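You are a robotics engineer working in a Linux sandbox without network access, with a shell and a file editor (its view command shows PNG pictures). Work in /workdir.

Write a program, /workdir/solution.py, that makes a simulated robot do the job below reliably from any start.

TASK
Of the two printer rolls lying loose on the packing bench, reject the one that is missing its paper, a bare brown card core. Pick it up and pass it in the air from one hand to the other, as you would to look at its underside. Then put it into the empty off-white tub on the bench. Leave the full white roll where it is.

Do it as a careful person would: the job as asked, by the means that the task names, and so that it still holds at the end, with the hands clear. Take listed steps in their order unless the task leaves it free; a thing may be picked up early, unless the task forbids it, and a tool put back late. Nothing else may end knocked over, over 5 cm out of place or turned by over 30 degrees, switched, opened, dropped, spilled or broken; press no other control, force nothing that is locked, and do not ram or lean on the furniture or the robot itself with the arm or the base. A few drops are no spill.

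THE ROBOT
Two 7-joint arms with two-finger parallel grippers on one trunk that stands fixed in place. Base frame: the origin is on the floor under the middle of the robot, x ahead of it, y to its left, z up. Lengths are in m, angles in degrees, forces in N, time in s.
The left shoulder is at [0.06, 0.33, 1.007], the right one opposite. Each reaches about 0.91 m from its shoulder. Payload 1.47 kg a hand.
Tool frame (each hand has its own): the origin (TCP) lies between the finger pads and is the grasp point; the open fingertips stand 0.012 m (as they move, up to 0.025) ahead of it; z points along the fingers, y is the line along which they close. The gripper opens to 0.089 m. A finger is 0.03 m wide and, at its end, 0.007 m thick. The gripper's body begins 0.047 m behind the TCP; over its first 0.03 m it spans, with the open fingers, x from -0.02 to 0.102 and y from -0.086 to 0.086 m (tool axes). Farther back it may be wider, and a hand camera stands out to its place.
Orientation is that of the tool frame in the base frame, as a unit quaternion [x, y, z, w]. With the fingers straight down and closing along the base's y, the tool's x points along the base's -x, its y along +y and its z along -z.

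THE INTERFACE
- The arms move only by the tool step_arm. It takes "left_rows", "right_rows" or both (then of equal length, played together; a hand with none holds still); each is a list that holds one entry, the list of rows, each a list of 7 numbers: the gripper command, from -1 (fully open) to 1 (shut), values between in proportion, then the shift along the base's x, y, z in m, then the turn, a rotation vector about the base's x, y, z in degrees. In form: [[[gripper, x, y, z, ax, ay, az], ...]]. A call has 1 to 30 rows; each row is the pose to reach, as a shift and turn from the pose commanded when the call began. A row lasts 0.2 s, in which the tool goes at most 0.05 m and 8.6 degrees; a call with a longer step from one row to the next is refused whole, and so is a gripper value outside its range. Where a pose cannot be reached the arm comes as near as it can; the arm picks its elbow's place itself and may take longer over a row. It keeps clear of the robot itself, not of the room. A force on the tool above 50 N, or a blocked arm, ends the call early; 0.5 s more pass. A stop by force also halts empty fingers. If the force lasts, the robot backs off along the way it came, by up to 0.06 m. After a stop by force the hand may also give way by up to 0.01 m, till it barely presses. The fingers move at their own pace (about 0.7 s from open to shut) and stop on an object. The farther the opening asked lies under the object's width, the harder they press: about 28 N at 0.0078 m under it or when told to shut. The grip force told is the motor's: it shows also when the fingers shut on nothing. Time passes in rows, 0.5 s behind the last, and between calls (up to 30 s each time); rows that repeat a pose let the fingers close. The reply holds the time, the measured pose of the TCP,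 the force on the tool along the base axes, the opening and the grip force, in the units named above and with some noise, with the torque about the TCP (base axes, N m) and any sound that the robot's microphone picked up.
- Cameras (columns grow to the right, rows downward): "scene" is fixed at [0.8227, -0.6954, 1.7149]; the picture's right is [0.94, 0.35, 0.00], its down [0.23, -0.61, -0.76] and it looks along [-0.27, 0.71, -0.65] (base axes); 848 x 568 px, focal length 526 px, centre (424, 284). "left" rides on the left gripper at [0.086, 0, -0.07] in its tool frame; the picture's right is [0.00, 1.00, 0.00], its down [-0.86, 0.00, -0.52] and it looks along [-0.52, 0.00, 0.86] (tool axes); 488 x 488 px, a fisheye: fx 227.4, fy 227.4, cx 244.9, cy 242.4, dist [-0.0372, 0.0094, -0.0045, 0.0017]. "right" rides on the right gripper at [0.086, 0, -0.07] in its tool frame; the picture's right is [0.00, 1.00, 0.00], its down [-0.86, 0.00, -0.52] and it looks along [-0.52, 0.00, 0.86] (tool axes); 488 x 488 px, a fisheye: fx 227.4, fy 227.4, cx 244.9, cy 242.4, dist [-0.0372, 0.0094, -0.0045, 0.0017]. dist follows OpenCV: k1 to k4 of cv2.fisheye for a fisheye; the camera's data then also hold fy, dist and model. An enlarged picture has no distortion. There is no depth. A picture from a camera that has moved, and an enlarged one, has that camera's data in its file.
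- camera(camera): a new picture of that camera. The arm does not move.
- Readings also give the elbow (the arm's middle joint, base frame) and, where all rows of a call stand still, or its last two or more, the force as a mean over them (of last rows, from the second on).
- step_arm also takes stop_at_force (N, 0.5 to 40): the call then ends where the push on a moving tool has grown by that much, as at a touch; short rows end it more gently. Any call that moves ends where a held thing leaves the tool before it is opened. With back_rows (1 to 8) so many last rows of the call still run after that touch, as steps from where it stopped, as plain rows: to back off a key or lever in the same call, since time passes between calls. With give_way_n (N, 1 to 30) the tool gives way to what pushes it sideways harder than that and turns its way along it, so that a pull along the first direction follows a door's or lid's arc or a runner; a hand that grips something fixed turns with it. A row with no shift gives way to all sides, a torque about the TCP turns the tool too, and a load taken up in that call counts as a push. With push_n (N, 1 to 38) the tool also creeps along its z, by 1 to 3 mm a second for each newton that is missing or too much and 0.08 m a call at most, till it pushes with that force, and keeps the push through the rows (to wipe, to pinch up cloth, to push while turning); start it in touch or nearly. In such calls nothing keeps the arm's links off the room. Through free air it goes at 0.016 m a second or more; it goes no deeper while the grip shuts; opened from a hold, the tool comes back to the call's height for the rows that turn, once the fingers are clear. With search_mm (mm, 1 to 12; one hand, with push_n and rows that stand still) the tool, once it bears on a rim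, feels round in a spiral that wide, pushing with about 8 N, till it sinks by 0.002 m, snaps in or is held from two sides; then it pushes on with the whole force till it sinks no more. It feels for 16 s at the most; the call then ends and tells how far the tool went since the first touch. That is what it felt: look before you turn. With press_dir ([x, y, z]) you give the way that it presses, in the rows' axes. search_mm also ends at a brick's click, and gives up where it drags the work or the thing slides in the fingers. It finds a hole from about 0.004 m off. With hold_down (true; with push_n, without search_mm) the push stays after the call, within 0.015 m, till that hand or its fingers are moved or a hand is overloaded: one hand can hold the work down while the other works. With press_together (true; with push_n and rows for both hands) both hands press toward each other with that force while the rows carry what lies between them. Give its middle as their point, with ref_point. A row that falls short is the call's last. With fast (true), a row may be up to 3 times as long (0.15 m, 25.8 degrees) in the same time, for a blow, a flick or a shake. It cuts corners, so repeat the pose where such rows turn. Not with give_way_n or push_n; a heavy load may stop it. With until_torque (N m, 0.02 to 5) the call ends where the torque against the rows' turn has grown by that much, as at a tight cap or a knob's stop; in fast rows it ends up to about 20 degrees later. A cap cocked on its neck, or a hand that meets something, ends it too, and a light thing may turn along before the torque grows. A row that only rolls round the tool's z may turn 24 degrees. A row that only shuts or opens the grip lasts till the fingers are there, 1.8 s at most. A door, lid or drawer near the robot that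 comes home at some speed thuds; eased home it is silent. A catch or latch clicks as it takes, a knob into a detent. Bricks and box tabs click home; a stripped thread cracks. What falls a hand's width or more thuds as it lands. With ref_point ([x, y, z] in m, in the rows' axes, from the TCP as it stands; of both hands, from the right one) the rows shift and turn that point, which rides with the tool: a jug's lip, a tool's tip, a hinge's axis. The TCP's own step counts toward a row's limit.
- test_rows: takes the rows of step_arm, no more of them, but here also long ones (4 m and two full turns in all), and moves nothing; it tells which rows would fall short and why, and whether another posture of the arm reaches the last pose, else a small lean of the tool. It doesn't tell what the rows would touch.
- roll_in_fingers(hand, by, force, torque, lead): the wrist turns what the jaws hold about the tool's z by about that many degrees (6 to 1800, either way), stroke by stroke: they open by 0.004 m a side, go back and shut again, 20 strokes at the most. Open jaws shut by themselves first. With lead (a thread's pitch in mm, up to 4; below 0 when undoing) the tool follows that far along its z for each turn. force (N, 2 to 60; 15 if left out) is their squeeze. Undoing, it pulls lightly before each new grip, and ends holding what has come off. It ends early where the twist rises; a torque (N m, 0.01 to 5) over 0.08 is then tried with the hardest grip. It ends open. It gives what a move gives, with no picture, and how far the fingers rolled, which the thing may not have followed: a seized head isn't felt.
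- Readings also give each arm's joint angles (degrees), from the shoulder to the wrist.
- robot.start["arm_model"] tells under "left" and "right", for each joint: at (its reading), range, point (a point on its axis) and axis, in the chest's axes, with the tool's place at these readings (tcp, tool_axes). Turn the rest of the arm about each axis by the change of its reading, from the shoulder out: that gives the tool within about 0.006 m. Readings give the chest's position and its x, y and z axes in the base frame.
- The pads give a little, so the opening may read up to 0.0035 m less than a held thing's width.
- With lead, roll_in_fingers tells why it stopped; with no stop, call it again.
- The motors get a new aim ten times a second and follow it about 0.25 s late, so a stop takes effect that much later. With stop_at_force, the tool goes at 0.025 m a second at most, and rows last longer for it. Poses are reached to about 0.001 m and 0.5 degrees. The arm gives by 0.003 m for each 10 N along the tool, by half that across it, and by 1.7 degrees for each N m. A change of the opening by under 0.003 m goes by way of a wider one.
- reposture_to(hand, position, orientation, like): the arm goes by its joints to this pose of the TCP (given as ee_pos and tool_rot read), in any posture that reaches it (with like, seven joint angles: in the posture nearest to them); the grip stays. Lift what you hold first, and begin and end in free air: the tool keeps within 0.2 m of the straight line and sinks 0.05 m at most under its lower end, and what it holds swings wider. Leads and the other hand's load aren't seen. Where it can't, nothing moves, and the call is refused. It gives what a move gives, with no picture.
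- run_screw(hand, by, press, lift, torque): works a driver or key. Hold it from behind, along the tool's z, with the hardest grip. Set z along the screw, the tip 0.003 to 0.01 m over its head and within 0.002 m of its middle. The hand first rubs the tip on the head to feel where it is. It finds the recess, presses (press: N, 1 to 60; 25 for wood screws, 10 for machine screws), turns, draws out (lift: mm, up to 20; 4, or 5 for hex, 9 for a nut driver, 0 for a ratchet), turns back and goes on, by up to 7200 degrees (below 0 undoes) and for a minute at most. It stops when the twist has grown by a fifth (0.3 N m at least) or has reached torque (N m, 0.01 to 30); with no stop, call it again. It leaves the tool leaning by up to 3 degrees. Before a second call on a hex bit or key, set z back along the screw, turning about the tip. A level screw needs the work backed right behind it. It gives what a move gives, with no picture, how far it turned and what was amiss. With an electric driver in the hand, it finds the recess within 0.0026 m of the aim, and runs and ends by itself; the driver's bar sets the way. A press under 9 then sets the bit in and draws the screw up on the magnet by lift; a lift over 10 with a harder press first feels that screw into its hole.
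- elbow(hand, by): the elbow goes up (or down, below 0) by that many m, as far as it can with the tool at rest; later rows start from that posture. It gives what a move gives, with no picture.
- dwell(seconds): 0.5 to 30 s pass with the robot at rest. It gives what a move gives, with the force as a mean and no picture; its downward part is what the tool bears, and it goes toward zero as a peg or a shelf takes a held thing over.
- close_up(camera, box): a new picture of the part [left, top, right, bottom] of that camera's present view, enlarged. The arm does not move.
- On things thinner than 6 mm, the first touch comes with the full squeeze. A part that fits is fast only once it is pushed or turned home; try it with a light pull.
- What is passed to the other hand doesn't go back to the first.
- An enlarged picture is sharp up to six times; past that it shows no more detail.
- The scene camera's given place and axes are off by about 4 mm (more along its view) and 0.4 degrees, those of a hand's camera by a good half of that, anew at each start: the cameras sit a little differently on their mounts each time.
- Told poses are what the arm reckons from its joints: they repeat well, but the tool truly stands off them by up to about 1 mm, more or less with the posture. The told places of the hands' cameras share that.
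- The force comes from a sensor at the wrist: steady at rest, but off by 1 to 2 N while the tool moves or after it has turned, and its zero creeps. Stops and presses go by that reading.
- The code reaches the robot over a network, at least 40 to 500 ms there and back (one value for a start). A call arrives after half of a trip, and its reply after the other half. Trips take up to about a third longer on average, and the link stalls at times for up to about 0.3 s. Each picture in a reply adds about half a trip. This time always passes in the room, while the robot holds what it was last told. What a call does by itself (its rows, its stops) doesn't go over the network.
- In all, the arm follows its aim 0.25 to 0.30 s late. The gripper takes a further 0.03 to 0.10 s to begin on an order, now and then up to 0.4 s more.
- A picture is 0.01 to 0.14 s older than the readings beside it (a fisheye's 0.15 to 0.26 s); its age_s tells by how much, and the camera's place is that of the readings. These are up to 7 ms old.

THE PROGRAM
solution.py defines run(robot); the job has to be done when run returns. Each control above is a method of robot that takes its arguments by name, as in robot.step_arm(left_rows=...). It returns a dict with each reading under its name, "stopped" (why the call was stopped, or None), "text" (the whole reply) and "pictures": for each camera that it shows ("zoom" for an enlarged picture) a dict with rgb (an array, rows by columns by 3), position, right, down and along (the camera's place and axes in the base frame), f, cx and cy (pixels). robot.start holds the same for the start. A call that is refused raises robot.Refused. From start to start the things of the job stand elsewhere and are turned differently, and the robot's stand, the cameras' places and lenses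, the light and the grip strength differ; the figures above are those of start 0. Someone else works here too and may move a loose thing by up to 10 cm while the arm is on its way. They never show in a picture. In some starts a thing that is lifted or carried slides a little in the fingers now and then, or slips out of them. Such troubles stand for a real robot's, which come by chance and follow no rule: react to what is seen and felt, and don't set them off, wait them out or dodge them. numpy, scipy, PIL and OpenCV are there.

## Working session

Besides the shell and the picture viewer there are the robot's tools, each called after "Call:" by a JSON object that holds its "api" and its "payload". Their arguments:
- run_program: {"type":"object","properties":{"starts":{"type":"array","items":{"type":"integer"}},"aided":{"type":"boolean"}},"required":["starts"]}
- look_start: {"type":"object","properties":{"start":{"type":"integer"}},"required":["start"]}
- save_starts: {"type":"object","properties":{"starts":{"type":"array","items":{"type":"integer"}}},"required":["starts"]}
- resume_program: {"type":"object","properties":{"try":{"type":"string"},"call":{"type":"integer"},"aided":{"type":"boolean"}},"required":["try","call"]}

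Start 0 reads:
time_s: 0.0
left_ee_pos: [0.2746, 0.5305, 1.3015]
left_tool_rot: [0.0, 1.0, 0.0, 0.0]
left_contact_force: [0.0, 0.0, 0.0]
left_ft_torque: [0.0, 0.0, 0.0]
left_finger_gap: 0.0887
left_finger_force: 0.0
left_joint angles: [-37.8, -16.6, -3.4, 75.0, -1.1, 121.7, 138.3]
left_elbow: [0.0322, 0.312, 1.3032]
right_ee_pos: [0.3021, -0.1085, 1.2711]
right_tool_rot: [0.001, 1.0, 0.0, 0.001]
right_contact_force: [0.0, 0.0, 0.0]
right_ft_torque: [0.0, 0.0, 0.0]
right_finger_gap: 0.0887
right_finger_force: 0.1
right_joint angles: [39.2, -15.3, 2.4, 80.3, 0.6, 114.8, -138.2]
right_elbow: [0.0379, -0.3451, 1.3031]
chest position: [-0.0001, -0.0, 1.007]
chest axes: [[1.0, -0.0002, 0.0], [0.0002, 1.0, 0.0], [0.0, 0.0, 1.0]]
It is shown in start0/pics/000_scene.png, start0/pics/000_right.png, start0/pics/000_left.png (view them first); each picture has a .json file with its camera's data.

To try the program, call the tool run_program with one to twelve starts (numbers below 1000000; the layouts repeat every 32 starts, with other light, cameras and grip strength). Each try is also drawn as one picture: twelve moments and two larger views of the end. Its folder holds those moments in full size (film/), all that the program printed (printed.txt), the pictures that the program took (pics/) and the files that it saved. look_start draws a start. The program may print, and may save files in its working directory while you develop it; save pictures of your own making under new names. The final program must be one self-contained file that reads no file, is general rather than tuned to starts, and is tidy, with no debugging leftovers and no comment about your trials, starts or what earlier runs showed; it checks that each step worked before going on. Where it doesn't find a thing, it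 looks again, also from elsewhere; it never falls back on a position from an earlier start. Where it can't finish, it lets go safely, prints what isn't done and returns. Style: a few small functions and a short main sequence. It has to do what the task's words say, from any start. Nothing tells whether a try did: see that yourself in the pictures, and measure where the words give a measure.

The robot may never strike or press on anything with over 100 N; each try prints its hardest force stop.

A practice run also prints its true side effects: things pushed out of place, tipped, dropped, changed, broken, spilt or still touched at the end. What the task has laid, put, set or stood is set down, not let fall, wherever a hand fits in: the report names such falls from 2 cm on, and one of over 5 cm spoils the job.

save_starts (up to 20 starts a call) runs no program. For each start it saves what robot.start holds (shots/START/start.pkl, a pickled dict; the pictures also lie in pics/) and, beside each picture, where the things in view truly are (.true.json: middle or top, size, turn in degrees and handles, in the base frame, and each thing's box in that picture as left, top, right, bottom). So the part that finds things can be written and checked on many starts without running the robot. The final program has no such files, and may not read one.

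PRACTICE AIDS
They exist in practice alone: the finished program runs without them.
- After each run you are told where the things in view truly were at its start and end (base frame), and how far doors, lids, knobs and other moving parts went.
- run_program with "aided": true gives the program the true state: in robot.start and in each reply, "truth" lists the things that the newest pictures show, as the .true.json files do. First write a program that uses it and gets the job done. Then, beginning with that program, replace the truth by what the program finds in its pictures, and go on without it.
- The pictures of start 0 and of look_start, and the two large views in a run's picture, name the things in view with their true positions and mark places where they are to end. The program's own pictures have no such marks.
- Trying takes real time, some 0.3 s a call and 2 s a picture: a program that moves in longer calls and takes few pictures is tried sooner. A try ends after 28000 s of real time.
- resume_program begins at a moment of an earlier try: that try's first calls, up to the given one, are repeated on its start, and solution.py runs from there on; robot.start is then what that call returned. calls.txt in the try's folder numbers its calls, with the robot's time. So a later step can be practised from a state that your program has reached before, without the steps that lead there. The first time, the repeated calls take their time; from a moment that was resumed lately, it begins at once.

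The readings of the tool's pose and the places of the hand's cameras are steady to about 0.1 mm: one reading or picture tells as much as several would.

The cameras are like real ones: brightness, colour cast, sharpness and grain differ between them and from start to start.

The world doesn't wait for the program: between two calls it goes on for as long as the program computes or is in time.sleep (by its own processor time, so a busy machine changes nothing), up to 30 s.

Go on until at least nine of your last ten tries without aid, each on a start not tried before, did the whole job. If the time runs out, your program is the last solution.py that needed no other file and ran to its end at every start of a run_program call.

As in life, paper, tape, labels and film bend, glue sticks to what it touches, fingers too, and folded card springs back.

```bash
cd /workdir; ls -laR . | head -50; cat start0/pics/*.json; nproc; python3 -c "import cv2, scipy, numpy; print(cv2.__version__, scipy.__version__, numpy.__version__)"; pip list 2>/dev/null
```

```text
.:
total 16
drwxr-xr-x  4 agent agent 4096 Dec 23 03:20 .
drwxr-xr-x 22 root  root  4096 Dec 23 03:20 ..
drwxr-xr-x  2 agent agent 4096 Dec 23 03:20 pics
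drwxr-xr-x  3 agent agent 4096 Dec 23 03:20 start0

./pics:
total 8
drwxr-xr-x 2 agent agent 4096 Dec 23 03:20 .
drwxr-xr-x 4 agent agent 4096 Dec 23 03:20 ..

./start0:
total 12
drwxr-xr-x 3 agent agent 4096 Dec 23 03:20 .
drwxr-xr-x 4 agent agent 4096 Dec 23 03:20 ..
drwxr-xr-x 2 agent agent 4096 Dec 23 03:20 pics

./start0/pics:
total 1252
drwxr-xr-x 2 agent agent   4096 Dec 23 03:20 .
drwxr-xr-x 3 agent agent   4096 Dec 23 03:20 ..
-rw-r--r-- 1 agent agent    274 Jan  1  1970 000_left.json
-rw-r--r-- 1 agent agent 335361 Jan  1  1970 000_left.png
-rw-r--r-- 1 agent agent    273 Jan  1  1970 000_right.json
-rw-r--r-- 1 agent agent 318074 Jan  1  1970 000_right.png
-rw-r--r-- 1 agent agent    198 Jan  1  1970 000_scene.json
-rw-r--r-- 1 agent agent 604619 Jan  1  1970 000_scene.png
{"position": [0.1902, 0.5302, 1.3713], "right": [0.0006, 1.0, -0.0002], "down": [0.8568, -0.0004, 0.5156], "along": [0.5156, -0.0005, -0.8568], "f": 227.4, "cx": 244.9, "cy": 242.4, "fy": 227.4, "dist": [-0.0372, 0.0094, -0.0045, 0.0017], "model": "fisheye", "age_s": 0.198}{"position": [0.2157, -0.1077, 1.342], "right": [0.0024, 1.0, 0.0006], "down": [0.8558, -0.0024, 0.5173], "along": [0.5173, -0.0008, -0.8558], "f": 227.4, "cx": 244.9, "cy": 242.4, "fy": 227.4, "dist": [-0.0372, 0.0094, -0.0045, 0.0017], "model": "fisheye", "age_s": 0.235}{"position": [0.8227, -0.6954, 1.7149], "right": [0.9372, 0.3489, 0.0], "down": [0.2266, -0.6086, -0.7604], "along": [-0.2653, 0.7126, -0.6494], "f": 525.8, "cx": 424.0, "cy": 284.0, "age_s": 0.064}2
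4.12.0 1.16.1 2.3.5
```

View /workdir/start0/pics/000_scene.png

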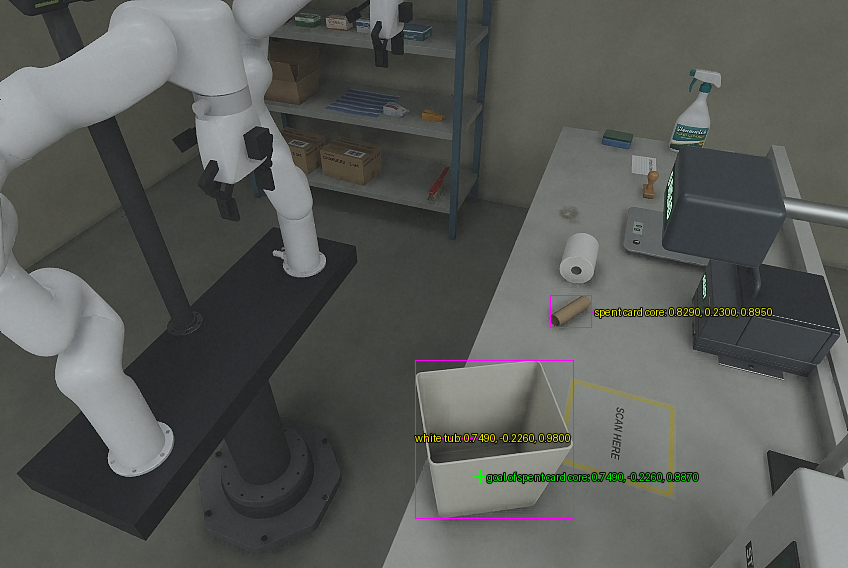

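View /workdir/start0/pics/000_right.png

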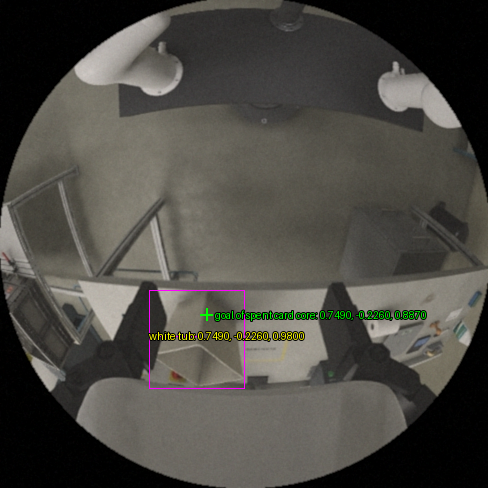

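View /workdir/start0/pics/000_left.png

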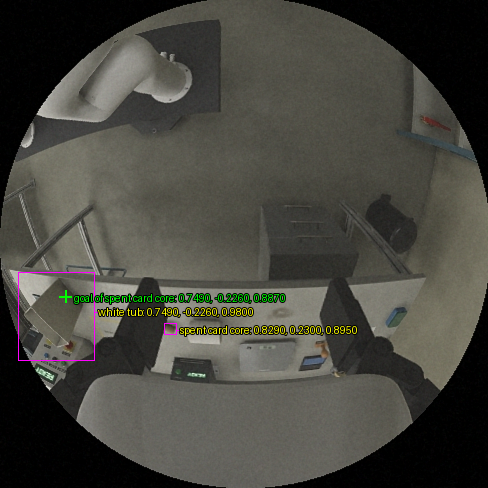

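Call:
{"api": "save_starts", "payload": {"starts": [0,1,2,3,4,5,6,7,8,9,10,11,12,13,14,15,16,17,18,19]}}

```text
shots/0: start.pkl, pics/000_scene.true.json, pics/000_right.true.json, pics/000_left.true.json
shots/1: start.pkl, pics/000_scene.true.json, pics/000_right.true.json, pics/000_left.true.json
shots/2: start.pkl, pics/000_scene.true.json, pics/000_right.true.json, pics/000_left.true.json
shots/3: start.pkl, pics/000_scene.true.json, pics/000_right.true.json, pics/000_left.true.json
shots/4: start.pkl, pics/000_scene.true.json, pics/000_right.true.json, pics/000_left.true.json
shots/5: start.pkl, pics/000_scene.true.json, pics/000_right.true.json, pics/000_left.true.json
shots/6: start.pkl, pics/000_scene.true.json, pics/000_right.true.json, pics/000_left.true.json
shots/7: start.pkl, pics/000_scene.true.json, pics/000_right.true.json, pics/000_left.true.json
shots/8: start.pkl, pics/000_scene.true.json, pics/000_right.true.json, pics/000_left.true.json
shots/9: start.pkl, pics/000_scene.true.json, pics/000_right.true.json, pics/000_left.true.json
shots/10: start.pkl, pics/000_scene.true.json, pics/000_right.true.json, pics/000_left.true.json
shots/11: start.pkl, pics/000_scene.true.json, pics/000_right.true.json, pics/000_left.true.json
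shots/12: start.pkl, pics/000_scene.true.json, pics/000_right.true.json, pics/000_left.true.json
shots/13: start.pkl, pics/000_scene.true.json, pics/000_right.true.json, pics/000_left.true.json
shots/14: start.pkl, pics/000_scene.true.json, pics/000_right.true.json, pics/000_left.true.json
shots/15: start.pkl, pics/000_scene.true.json, pics/000_right.true.json, pics/000_left.true.json
shots/16: start.pkl, pics/000_scene.true.json, pics/000_right.true.json, pics/000_left.true.json
shots/17: start.pkl, pics/000_scene.true.json, pics/000_right.true.json, pics/000_left.true.json
shots/18: start.pkl, pics/000_scene.true.json, pics/000_right.true.json, pics/000_left.true.json
shots/19: start.pkl, pics/000_scene.true.json, pics/000_right.true.json, pics/000_left.true.json
```

```bash
cd /workdir; ls shots/0 shots/0/pics; cat shots/0/pics/000_scene.true.json; echo; python3 -c "
import pickle,json
s=pickle.load(open('shots/0/start.pkl','rb'))
for k,v in s.items():
    if k=='pictures':
        for c,p in v.items(): print(c,{a:(b if a!='rgb' else b.shape) for a,b in p.items()})
    else: print(k,repr(v))
for i in range(20):
    t=json.load(open(f'shots/{i}/pics/000_scene.true.json'))
    s=pickle.load(open(f'shots/{i}/start.pkl','rb'))
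    print(i,t, s['pictures']['scene']['position'],s['chest position'])
"
```

```text
shots/0:
pics
start.pkl

shots/0/pics:
000_left.json
000_left.png
000_left.true.json
000_right.json
000_right.png
000_right.true.json
000_scene.json
000_scene.png
000_scene.true.json
{"time_s": 0.0, "things": [{"name": "spent card core", "centre": [0.829, 0.23, 0.895], "size": [0.104, 0.029, 0.029], "yaw": 58.0, "tilt": 17, "foot_top_z": [0.876, 0.913], "box": [550, 295, 591, 327]}, {"name": "white tub", "centre": [0.749, -0.226, 0.98], "size": [0.2, 0.16, 0.2], "yaw": -152.0, "tilt": 0, "foot_top_z": [0.88, 1.08], "box": [415, 360, 573, 518]}]}
stopped None
text 'time_s: 0.0\nleft_ee_pos: [0.2746, 0.5305, 1.3015]\nleft_tool_rot: [0.0, 1.0, 0.0, 0.0]\nleft_contact_force: [0.0, 0.0, 0.0]\nleft_ft_torque: [0.0, 0.0, 0.0]\nleft_finger_gap: 0.0887\nleft_finger_force: 0.0\nleft_joint angles: [-37.8, -16.6, -3.4, 75.0, -1.1, 121.7, 138.3]\nleft_elbow: [0.0322, 0.312, 1.3032]\nright_ee_pos: [0.3021, -0.1085, 1.2711]\nright_tool_rot: [0.001, 1.0, 0.0, 0.001]\nright_contact_force: [0.0, 0.0, 0.0]\nright_ft_torque: [0.0, 0.0, 0.0]\nright_finger_gap: 0.0887\nright_finger_force: 0.1\nright_joint angles: [39.2, -15.3, 2.4, 80.3, 0.6, 114.8, -138.2]\nright_elbow: [0.0379, -0.3451, 1.3031]\nchest position: [-0.0001, -0.0, 1.007]\nchest axes: [[1.0, -0.0002, 0.0], [0.0002, 1.0, 0.0], [0.0, 0.0, 1.0]]'
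time_s 0.0
left_ee_pos [0.2746, 0.5305, 1.3015]
left_tool_rot [0.0, 1.0, 0.0, 0.0]
left_contact_force [0.0, 0.0, 0.0]
left_ft_torque [0.0, 0.0, 0.0]
left_finger_gap 0.0887
left_finger_force 0.0
left_joint angles [-37.8, -16.6, -3.4, 75.0, -1.1, 121.7, 138.3]
left_elbow [0.0322, 0.312, 1.3032]
right_ee_pos [0.3021, -0.1085, 1.2711]
right_tool_rot [0.001, 1.0, 0.0, 0.001]
right_contact_force [0.0, 0.0, 0.0]
right_ft_torque [0.0, 0.0, 0.0]
right_finger_gap 0.0887
right_finger_force 0.1
right_joint angles [39.2, -15.3, 2.4, 80.3, 0.6, 114.8, -138.2]
right_elbow [0.0379, -0.3451, 1.3031]
chest position [-0.0001, -0.0, 1.007]
chest axes [[1.0, -0.0002, 0.0], [0.0002, 1.0, 0.0], [0.0, 0.0, 1.0]]
scene {'position': array([ 0.8227, -0.6954,  1.7149]), 'right': array([0.9372, 0.3489, 0.    ]), 'down': array([ 0.2266, -0.6086, -0.7604]), 'along': array([-0.2653,  0.7126, -0.6494]), 'f': 525.8, 'cx': 424.0, 'cy': 284.0, 'age_s': 0.064, 'rgb': (568, 848, 3)}
right {'position': array([ 0.2157, -0.1077,  1.342 ]), 'right': array([2.4e-03, 1.0e+00, 6.0e-04]), 'down': array([ 0.8558, -0.0024,  0.5173]), 'along': array([ 5.173e-01, -8.000e-04, -8.558e-01]), 'f': 227.4, 'cx': 244.9, 'cy': 242.4, 'fy': 227.4, 'dist': array([-0.0372,  0.0094, -0.0045,  0.0017]), 'model': 'fisheye', 'age_s': 0.235, 'rgb': (488, 488, 3)}
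left {'position': array([0.1902, 0.5302, 1.3713]), 'right': array([ 6.e-04,  1.e+00, -2.e-04]), 'down': array([ 8.568e-01, -4.000e-04,  5.156e-01]), 'along': array([ 5.156e-01, -5.000e-04, -8.568e-01]), 'f': 227.4, 'cx': 244.9, 'cy': 242.4, 'fy': 227.4, 'dist': array([-0.0372,  0.0094, -0.0045,  0.0017]), 'model': 'fisheye', 'age_s': 0.198, 'rgb': (488, 488, 3)}
arm_model {'left': {'at': [-37.82, -16.62, -3.42, 74.98, -1.15, 121.66, 138.3], 'range': [[-175.0, 175.0], [-116.0, 118.0], [-175.0, 175.0], [-3.0, 181.0], [-175.0, 175.0], [-95.0, 178.0], [-175.0, 175.0]], 'point': [[0.06, 0.33, 0.0], [0.06, 0.33, 0.0], [-0.0062, 0.2786, 0.2808], [0.0315, 0.3119, 0.2957], [0.218, 0.48, 0.5413], [0.218, 0.48, 0.5413], [0.2747, 0.5305, 0.4442]], 'axis': [[0.0, 0.0, -1.0], [-0.6131, 0.79, 0.0], [0.226, 0.1754, -0.9582], [-0.6571, 0.7536, -0.017], [-0.636, -0.5664, -0.5241], [-0.6651, 0.7467, 0.0], [0.0006, 0.0005, 1.0]], 'slides': [False, False, False, False, False, False, False], 'tcp': [0.2746, 0.5304, 0.2944], 'tool_axes': [[-1.0, 0.0001, 0.0006], [0.0001, 1.0, -0.0005], [-0.0006, -0.0005, -1.0]]}, 'right': {'at': [39.16, -15.25, 2.4, 80.34, 0.64, 114.83, -138.15], 'range': [[-175.0, 175.0], [-116.0, 118.0], [-175.0, 175.0], [-3.0, 181.0], [-175.0, 175.0], [-95.0, 178.0], [-175.0, 175.0]], 'point': [[0.06, -0.33, 0.0], [0.06, -0.33, 0.0], [0.0002, -0.3787, 0.2827], [0.0381, -0.345, 0.2965], [0.2449, -0.1591, 0.5109], [0.2449, -0.1591, 0.5109], [0.3017, -0.1085, 0.414]], 'axis': [[0.0, 0.0, 1.0], [-0.6315, 0.7754, 0.0], [-0.204, -0.1661, 0.9648], [-0.6622, 0.7492, -0.011], [0.6766, 0.6042, 0.4209], [-0.6658, 0.7461, -0.0008], [0.0014, 0.0002, -1.0]], 'slides': [False, False, False, False, False, False, False], 'tcp': [0.3019, -0.1085, 0.2642], 'tool_axes': [[-1.0, 0.0018, -0.0014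], [0.0018, 1.0, 0.0002], [0.0014, 0.0002, -1.0]]}}
0 {'time_s': 0.0, 'things': [{'name': 'spent card core', 'centre': [0.829, 0.23, 0.895], 'size': [0.104, 0.029, 0.029], 'yaw': 58.0, 'tilt': 17, 'foot_top_z': [0.876, 0.913], 'box': [550, 295, 591, 327]}, {'name': 'white tub', 'centre': [0.749, -0.226, 0.98], 'size': [0.2, 0.16, 0.2], 'yaw': -152.0, 'tilt': 0, 'foot_top_z': [0.88, 1.08], 'box': [415, 360, 573, 518]}]} [ 0.8227 -0.6954  1.7149] [-0.0001, -0.0, 1.007]
1 {'time_s': 0.0, 'things': [{'name': 'spent card core', 'centre': [0.681, 0.368, 0.895], 'size': [0.104, 0.029, 0.029], 'yaw': -4.0, 'tilt': 17, 'foot_top_z': [0.876, 0.913], 'box': [547, 218, 602, 249]}, {'name': 'white tub', 'centre': [0.707, -0.176, 0.98], 'size': [0.2, 0.16, 0.2], 'yaw': 163.0, 'tilt': 0, 'foot_top_z': [0.88, 1.08], 'box': [381, 314, 582, 529]}]} [ 0.8456 -0.5691  1.7049] [-0.0001, -0.0001, 1.0071]
2 {'time_s': 0.0, 'things': [{'name': 'spent card core', 'centre': [0.655, 0.206, 0.895], 'size': [0.104, 0.029, 0.029], 'yaw': 63.0, 'tilt': 17, 'foot_top_z': [0.876, 0.913], 'box': [368, 416, 409, 478]}, {'name': 'white tub', 'centre': [0.832, -0.048, 0.98], 'size': [0.2, 0.16, 0.2], 'yaw': 45.0, 'tilt': 0, 'foot_top_z': [0.88, 1.08], 'box': [190, 219, 339, 385]}]} [0.6956 0.915  1.9883] [0.0002, -0.0, 1.0071]
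3 {'time_s': 0.0, 'things': [{'name': 'spent card core', 'centre': [0.579, 0.195, 0.895], 'size': [0.104, 0.029, 0.029], 'yaw': -56.0, 'tilt': 17, 'foot_top_z': [0.876, 0.913], 'box': [382, 475, 458, 529]}, {'name': 'white tub', 'centre': [0.582, -0.175, 0.98], 'size': [0.2, 0.16, 0.2], 'yaw': 78.0, 'tilt': 0, 'foot_top_z': [0.88, 1.08], 'box': [269, 230, 376, 384]}]} [0.7851 0.6055 1.5757] [-0.0002, -0.0, 1.0071]
4 {'time_s': 0.0, 'things': [{'name': 'spent card core', 'centre': [0.732, 0.232, 0.895], 'size': [0.104, 0.029, 0.029], 'yaw': 0.0, 'tilt': 17, 'foot_top_z': [0.876, 0.913], 'box': [300, 492, 372, 531]}, {'name': 'white tub', 'centre': [0.74, -0.183, 0.98], 'size': [0.2, 0.16, 0.2], 'yaw': -84.0, 'tilt': 0, 'foot_top_z': [0.88, 1.08], 'box': [219, 188, 336, 345]}]} [0.6811 0.5276 1.7917] [0.0001, -0.0, 1.007]
5 {'time_s': 0.0, 'things': [{'name': 'spent card core', 'centre': [0.834, 0.248, 0.895], 'size': [0.104, 0.029, 0.029], 'yaw': 151.0, 'tilt': 17, 'foot_top_z': [0.876, 0.913], 'box': [309, 492, 382, 515]}, {'name': 'white tub', 'centre': [0.814, -0.004, 0.98], 'size': [0.2, 0.16, 0.2], 'yaw': -104.0, 'tilt': 0, 'foot_top_z': [0.88, 1.08], 'box': [206, 243, 336, 419]}]} [0.8521 0.5134 1.8341] [-0.0001, 0.0, 1.007]
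6 {'time_s': 0.0, 'things': [{'name': 'spent card core', 'centre': [0.714, 0.194, 0.895], 'size': [0.104, 0.029, 0.029], 'yaw': -16.0, 'tilt': 17, 'foot_top_z': [0.876, 0.913], 'box': [534, 208, 581, 245]}, {'name': 'white tub', 'centre': [0.683, -0.334, 0.98], 'size': [0.2, 0.16, 0.2], 'yaw': -165.0, 'tilt': 0, 'foot_top_z': [0.88, 1.08], 'box': [372, 348, 520, 482]}]} [ 0.7528 -0.5612  1.8694] [-0.0002, -0.0001, 1.0068]
7 {'time_s': 0.0, 'things': [{'name': 'spent card core', 'centre': [0.675, 0.347, 0.895], 'size': [0.104, 0.029, 0.029], 'yaw': -152.0, 'tilt': 17, 'foot_top_z': [0.876, 0.913], 'box': [413, 471, 474, 542]}, {'name': 'white tub', 'centre': [0.808, 0.006, 0.98], 'size': [0.2, 0.16, 0.2], 'yaw': -150.0, 'tilt': 0, 'foot_top_z': [0.88, 1.08], 'box': [183, 224, 352, 406]}]} [0.8294 0.6374 1.8286] [-0.0, 0.0, 1.0071]
8 {'time_s': 0.0, 'things': [{'name': 'spent card core', 'centre': [0.625, 0.185, 0.895], 'size': [0.104, 0.029, 0.029], 'yaw': 34.0, 'tilt': 17, 'foot_top_z': [0.876, 0.913], 'box': [345, 469, 414, 540]}, {'name': 'white tub', 'centre': [0.667, -0.081, 0.98], 'size': [0.2, 0.16, 0.2], 'yaw': 118.0, 'tilt': 0, 'foot_top_z': [0.88, 1.08], 'box': [228, 248, 388, 426]}]} [0.7159 0.657  1.5609] [-0.0, 0.0001, 1.007]
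9 {'time_s': 0.0, 'things': [{'name': 'spent card core', 'centre': [0.665, 0.16, 0.895], 'size': [0.104, 0.029, 0.029], 'yaw': 138.0, 'tilt': 17, 'foot_top_z': [0.876, 0.913], 'box': [427, 227, 494, 276]}, {'name': 'white tub', 'centre': [0.79, -0.217, 0.98], 'size': [0.2, 0.16, 0.2], 'yaw': -102.0, 'tilt': 0, 'foot_top_z': [0.88, 1.08], 'box': [540, 319, 706, 547]}]} [ 0.5489 -0.6103  1.8139] [0.0, 0.0003, 1.007]
10 {'time_s': 0.0, 'things': [{'name': 'spent card core', 'centre': [0.765, 0.198, 0.895], 'size': [0.104, 0.029, 0.029], 'yaw': -14.0, 'tilt': 17, 'foot_top_z': [0.876, 0.913], 'box': [434, 215, 497, 239]}, {'name': 'white tub', 'centre': [0.824, -0.336, 0.98], 'size': [0.2, 0.16, 0.2], 'yaw': -26.0, 'tilt': 0, 'foot_top_z': [0.88, 1.08], 'box': [463, 338, 682, 568]}]} [ 0.636  -0.815   1.7499] [-0.0, -0.0, 1.0069]
11 {'time_s': 0.0, 'things': [{'name': 'spent card core', 'centre': [0.609, 0.32, 0.895], 'size': [0.104, 0.029, 0.029], 'yaw': 104.0, 'tilt': 17, 'foot_top_z': [0.876, 0.913], 'box': [419, 466, 492, 534]}, {'name': 'white tub', 'centre': [0.685, 0.028, 0.98], 'size': [0.2, 0.16, 0.2], 'yaw': 99.0, 'tilt': 0, 'foot_top_z': [0.88, 1.08], 'box': [233, 252, 391, 435]}]} [0.8866 0.7465 1.5396] [-0.0001, 0.0001, 1.0068]
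12 {'time_s': 0.0, 'things': [{'name': 'spent card core', 'centre': [0.808, 0.151, 0.895], 'size': [0.104, 0.029, 0.029], 'yaw': 168.0, 'tilt': 17, 'foot_top_z': [0.876, 0.913], 'box': [252, 456, 319, 502]}, {'name': 'white tub', 'centre': [0.811, -0.121, 0.98], 'size': [0.2, 0.16, 0.2], 'yaw': 79.0, 'tilt': 0, 'foot_top_z': [0.88, 1.08], 'box': [112, 254, 251, 420]}]} [0.9061 0.6292 1.9246] [0.0, 0.0, 1.0069]
13 {'time_s': 0.0, 'things': [{'name': 'spent card core', 'centre': [0.795, 0.142, 0.895], 'size': [0.104, 0.029, 0.029], 'yaw': -26.0, 'tilt': 17, 'foot_top_z': [0.876, 0.913], 'box': [204, 484, 278, 512]}, {'name': 'white tub', 'centre': [0.735, -0.203, 0.98], 'size': [0.2, 0.16, 0.2], 'yaw': -57.0, 'tilt': 0, 'foot_top_z': [0.88, 1.08], 'box': [97, 216, 256, 374]}]} [0.8344 0.7036 1.8676] [0.0, -0.0001, 1.007]
14 {'time_s': 0.0, 'things': [{'name': 'spent card core', 'centre': [0.768, 0.265, 0.895], 'size': [0.104, 0.029, 0.029], 'yaw': 96.0, 'tilt': 17, 'foot_top_z': [0.876, 0.913], 'box': [365, 461, 406, 528]}, {'name': 'white tub', 'centre': [0.846, -0.297, 0.98], 'size': [0.2, 0.16, 0.2], 'yaw': 101.0, 'tilt': 0, 'foot_top_z': [0.88, 1.08], 'box': [224, 195, 324, 322]}]} [0.8493 0.6953 1.686 ] [0.0001, -0.0, 1.007]
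15 {'time_s': 0.0, 'things': [{'name': 'spent card core', 'centre': [0.78, 0.206, 0.895], 'size': [0.104, 0.029, 0.029], 'yaw': 51.0, 'tilt': 17, 'foot_top_z': [0.876, 0.913], 'box': [411, 475, 438, 561]}, {'name': 'white tub', 'centre': [0.753, -0.063, 0.98], 'size': [0.2, 0.16, 0.2], 'yaw': -25.0, 'tilt': 0, 'foot_top_z': [0.88, 1.08], 'box': [240, 264, 393, 438]}]} [1.084  0.5459 1.5592] [-0.0, -0.0, 1.007]
16 {'time_s': 0.0, 'things': [{'name': 'spent card core', 'centre': [0.737, 0.222, 0.895], 'size': [0.104, 0.029, 0.029], 'yaw': -35.0, 'tilt': 17, 'foot_top_z': [0.876, 0.913], 'box': [311, 440, 379, 482]}, {'name': 'white tub', 'centre': [0.726, -0.018, 0.98], 'size': [0.2, 0.16, 0.2], 'yaw': 129.0, 'tilt': 0, 'foot_top_z': [0.88, 1.08], 'box': [241, 214, 398, 384]}]} [0.7175 0.7502 2.0567] [0.0001, -0.0, 1.0069]
17 {'time_s': 0.0, 'things': [{'name': 'spent card core', 'centre': [0.613, 0.138, 0.895], 'size': [0.104, 0.029, 0.029], 'yaw': 45.0, 'tilt': 17, 'foot_top_z': [0.876, 0.913], 'box': [319, 457, 381, 525]}, {'name': 'white tub', 'centre': [0.665, -0.191, 0.98], 'size': [0.2, 0.16, 0.2], 'yaw': 62.0, 'tilt': 0, 'foot_top_z': [0.88, 1.08], 'box': [226, 202, 369, 365]}]} [0.5486 0.4838 1.7423] [0.0001, -0.0, 1.0069]
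18 {'time_s': 0.0, 'things': [{'name': 'spent card core', 'centre': [0.785, 0.211, 0.895], 'size': [0.104, 0.029, 0.029], 'yaw': 101.0, 'tilt': 17, 'foot_top_z': [0.876, 0.913], 'box': [531, 296, 555, 334]}, {'name': 'white tub', 'centre': [0.872, -0.122, 0.98], 'size': [0.2, 0.16, 0.2], 'yaw': 148.0, 'tilt': 0, 'foot_top_z': [0.88, 1.08], 'box': [458, 349, 583, 486]}]} [ 0.9257 -0.4689  1.8807] [0.0, 0.0001, 1.007]
19 {'time_s': 0.0, 'things': [{'name': 'spent card core', 'centre': [0.683, 0.243, 0.895], 'size': [0.104, 0.029, 0.029], 'yaw': 156.0, 'tilt': 17, 'foot_top_z': [0.876, 0.913], 'box': [311, 481, 388, 519]}, {'name': 'white tub', 'centre': [0.771, -0.099, 0.98], 'size': [0.2, 0.16, 0.2], 'yaw': 100.0, 'tilt': 0, 'foot_top_z': [0.88, 1.08], 'box': [219, 224, 333, 384]}]} [0.6588 0.7108 1.6291] [0.0, 0.0001, 1.007]
```

Call:
{"api": "save_starts", "payload": {"starts": [20,21,22,23,32,33,34,35,36,37,38,39,40,41,42,43,44,45,46,47]}}

```text
shots/20: start.pkl, pics/000_scene.true.json, pics/000_right.true.json, pics/000_left.true.json
shots/21: start.pkl, pics/000_scene.true.json, pics/000_right.true.json, pics/000_left.true.json
shots/22: start.pkl, pics/000_scene.true.json, pics/000_right.true.json, pics/000_left.true.json
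shots/23: start.pkl, pics/000_scene.true.json, pics/000_right.true.json, pics/000_left.true.json
shots/32: start.pkl, pics/000_scene.true.json, pics/000_right.true.json, pics/000_left.true.json
shots/33: start.pkl, pics/000_scene.true.json, pics/000_right.true.json, pics/000_left.true.json
shots/34: start.pkl, pics/000_scene.true.json, pics/000_right.true.json, pics/000_left.true.json
shots/35: start.pkl, pics/000_scene.true.json, pics/000_right.true.json, pics/000_left.true.json
shots/36: start.pkl, pics/000_scene.true.json, pics/000_right.true.json, pics/000_left.true.json
shots/37: start.pkl, pics/000_scene.true.json, pics/000_right.true.json, pics/000_left.true.json
shots/38: start.pkl, pics/000_scene.true.json, pics/000_right.true.json, pics/000_left.true.json
shots/39: start.pkl, pics/000_scene.true.json, pics/000_right.true.json, pics/000_left.true.json
shots/40: start.pkl, pics/000_scene.true.json, pics/000_right.true.json, pics/000_left.true.json
shots/41: start.pkl, pics/000_scene.true.json, pics/000_right.true.json, pics/000_left.true.json
shots/42: start.pkl, pics/000_scene.true.json, pics/000_right.true.json, pics/000_left.true.json
shots/43: start.pkl, pics/000_scene.true.json, pics/000_right.true.json, pics/000_left.true.json
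shots/44: start.pkl, pics/000_scene.true.json, pics/000_right.true.json, pics/000_left.true.json
shots/45: start.pkl, pics/000_scene.true.json, pics/000_right.true.json, pics/000_left.true.json
shots/46: start.pkl, pics/000_scene.true.json, pics/000_right.true.json, pics/000_left.true.json
shots/47: start.pkl, pics/000_scene.true.json, pics/000_right.true.json, pics/000_left.true.json
```

```bash
cd /workdir; mkdir -p dev; cat > dev/mont.py <<'E'
import cv2,numpy as np,sys
def mont(ims,cols,out,scale=1.0):
    ims=[cv2.imread(i) if isinstance(i,str) else i for i in ims]
    ims=[cv2.resize(i,None,fx=scale,fy=scale,interpolation=cv2.INTER_AREA) for i in ims]
    h=max(i.shape[0] for i in ims);w=max(i.shape[1] for i in ims)
    rows=(len(ims)+cols-1)//cols
    M=np.zeros((rows*h,cols*w,3),np.uint8)
    for k,i in enumerate(ims):
        M[k//cols*h:k//cols*h+i.shape[0],k%cols*w:k%cols*w+i.shape[1]]=i
    cv2.imwrite(out,M)
if __name__=='__main__':
    mont(sys.argv[4:],int(sys.argv[2]),sys.argv[1],float(sys.argv[3]))
E
python3 dev/mont.py dev/a.png 3 0.75 $(for i in 1 2 3 4 5 6 7 8 9 10 11 12; do echo shots/$i/pics/000_scene.png; done)
python3 dev/mont.py dev/b.png 3 0.75 $(for i in 13 14 15 16 17 18 19 20 21 22 23 32; do echo shots/$i/pics/000_scene.png; done)
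```

```text
(no output)
```

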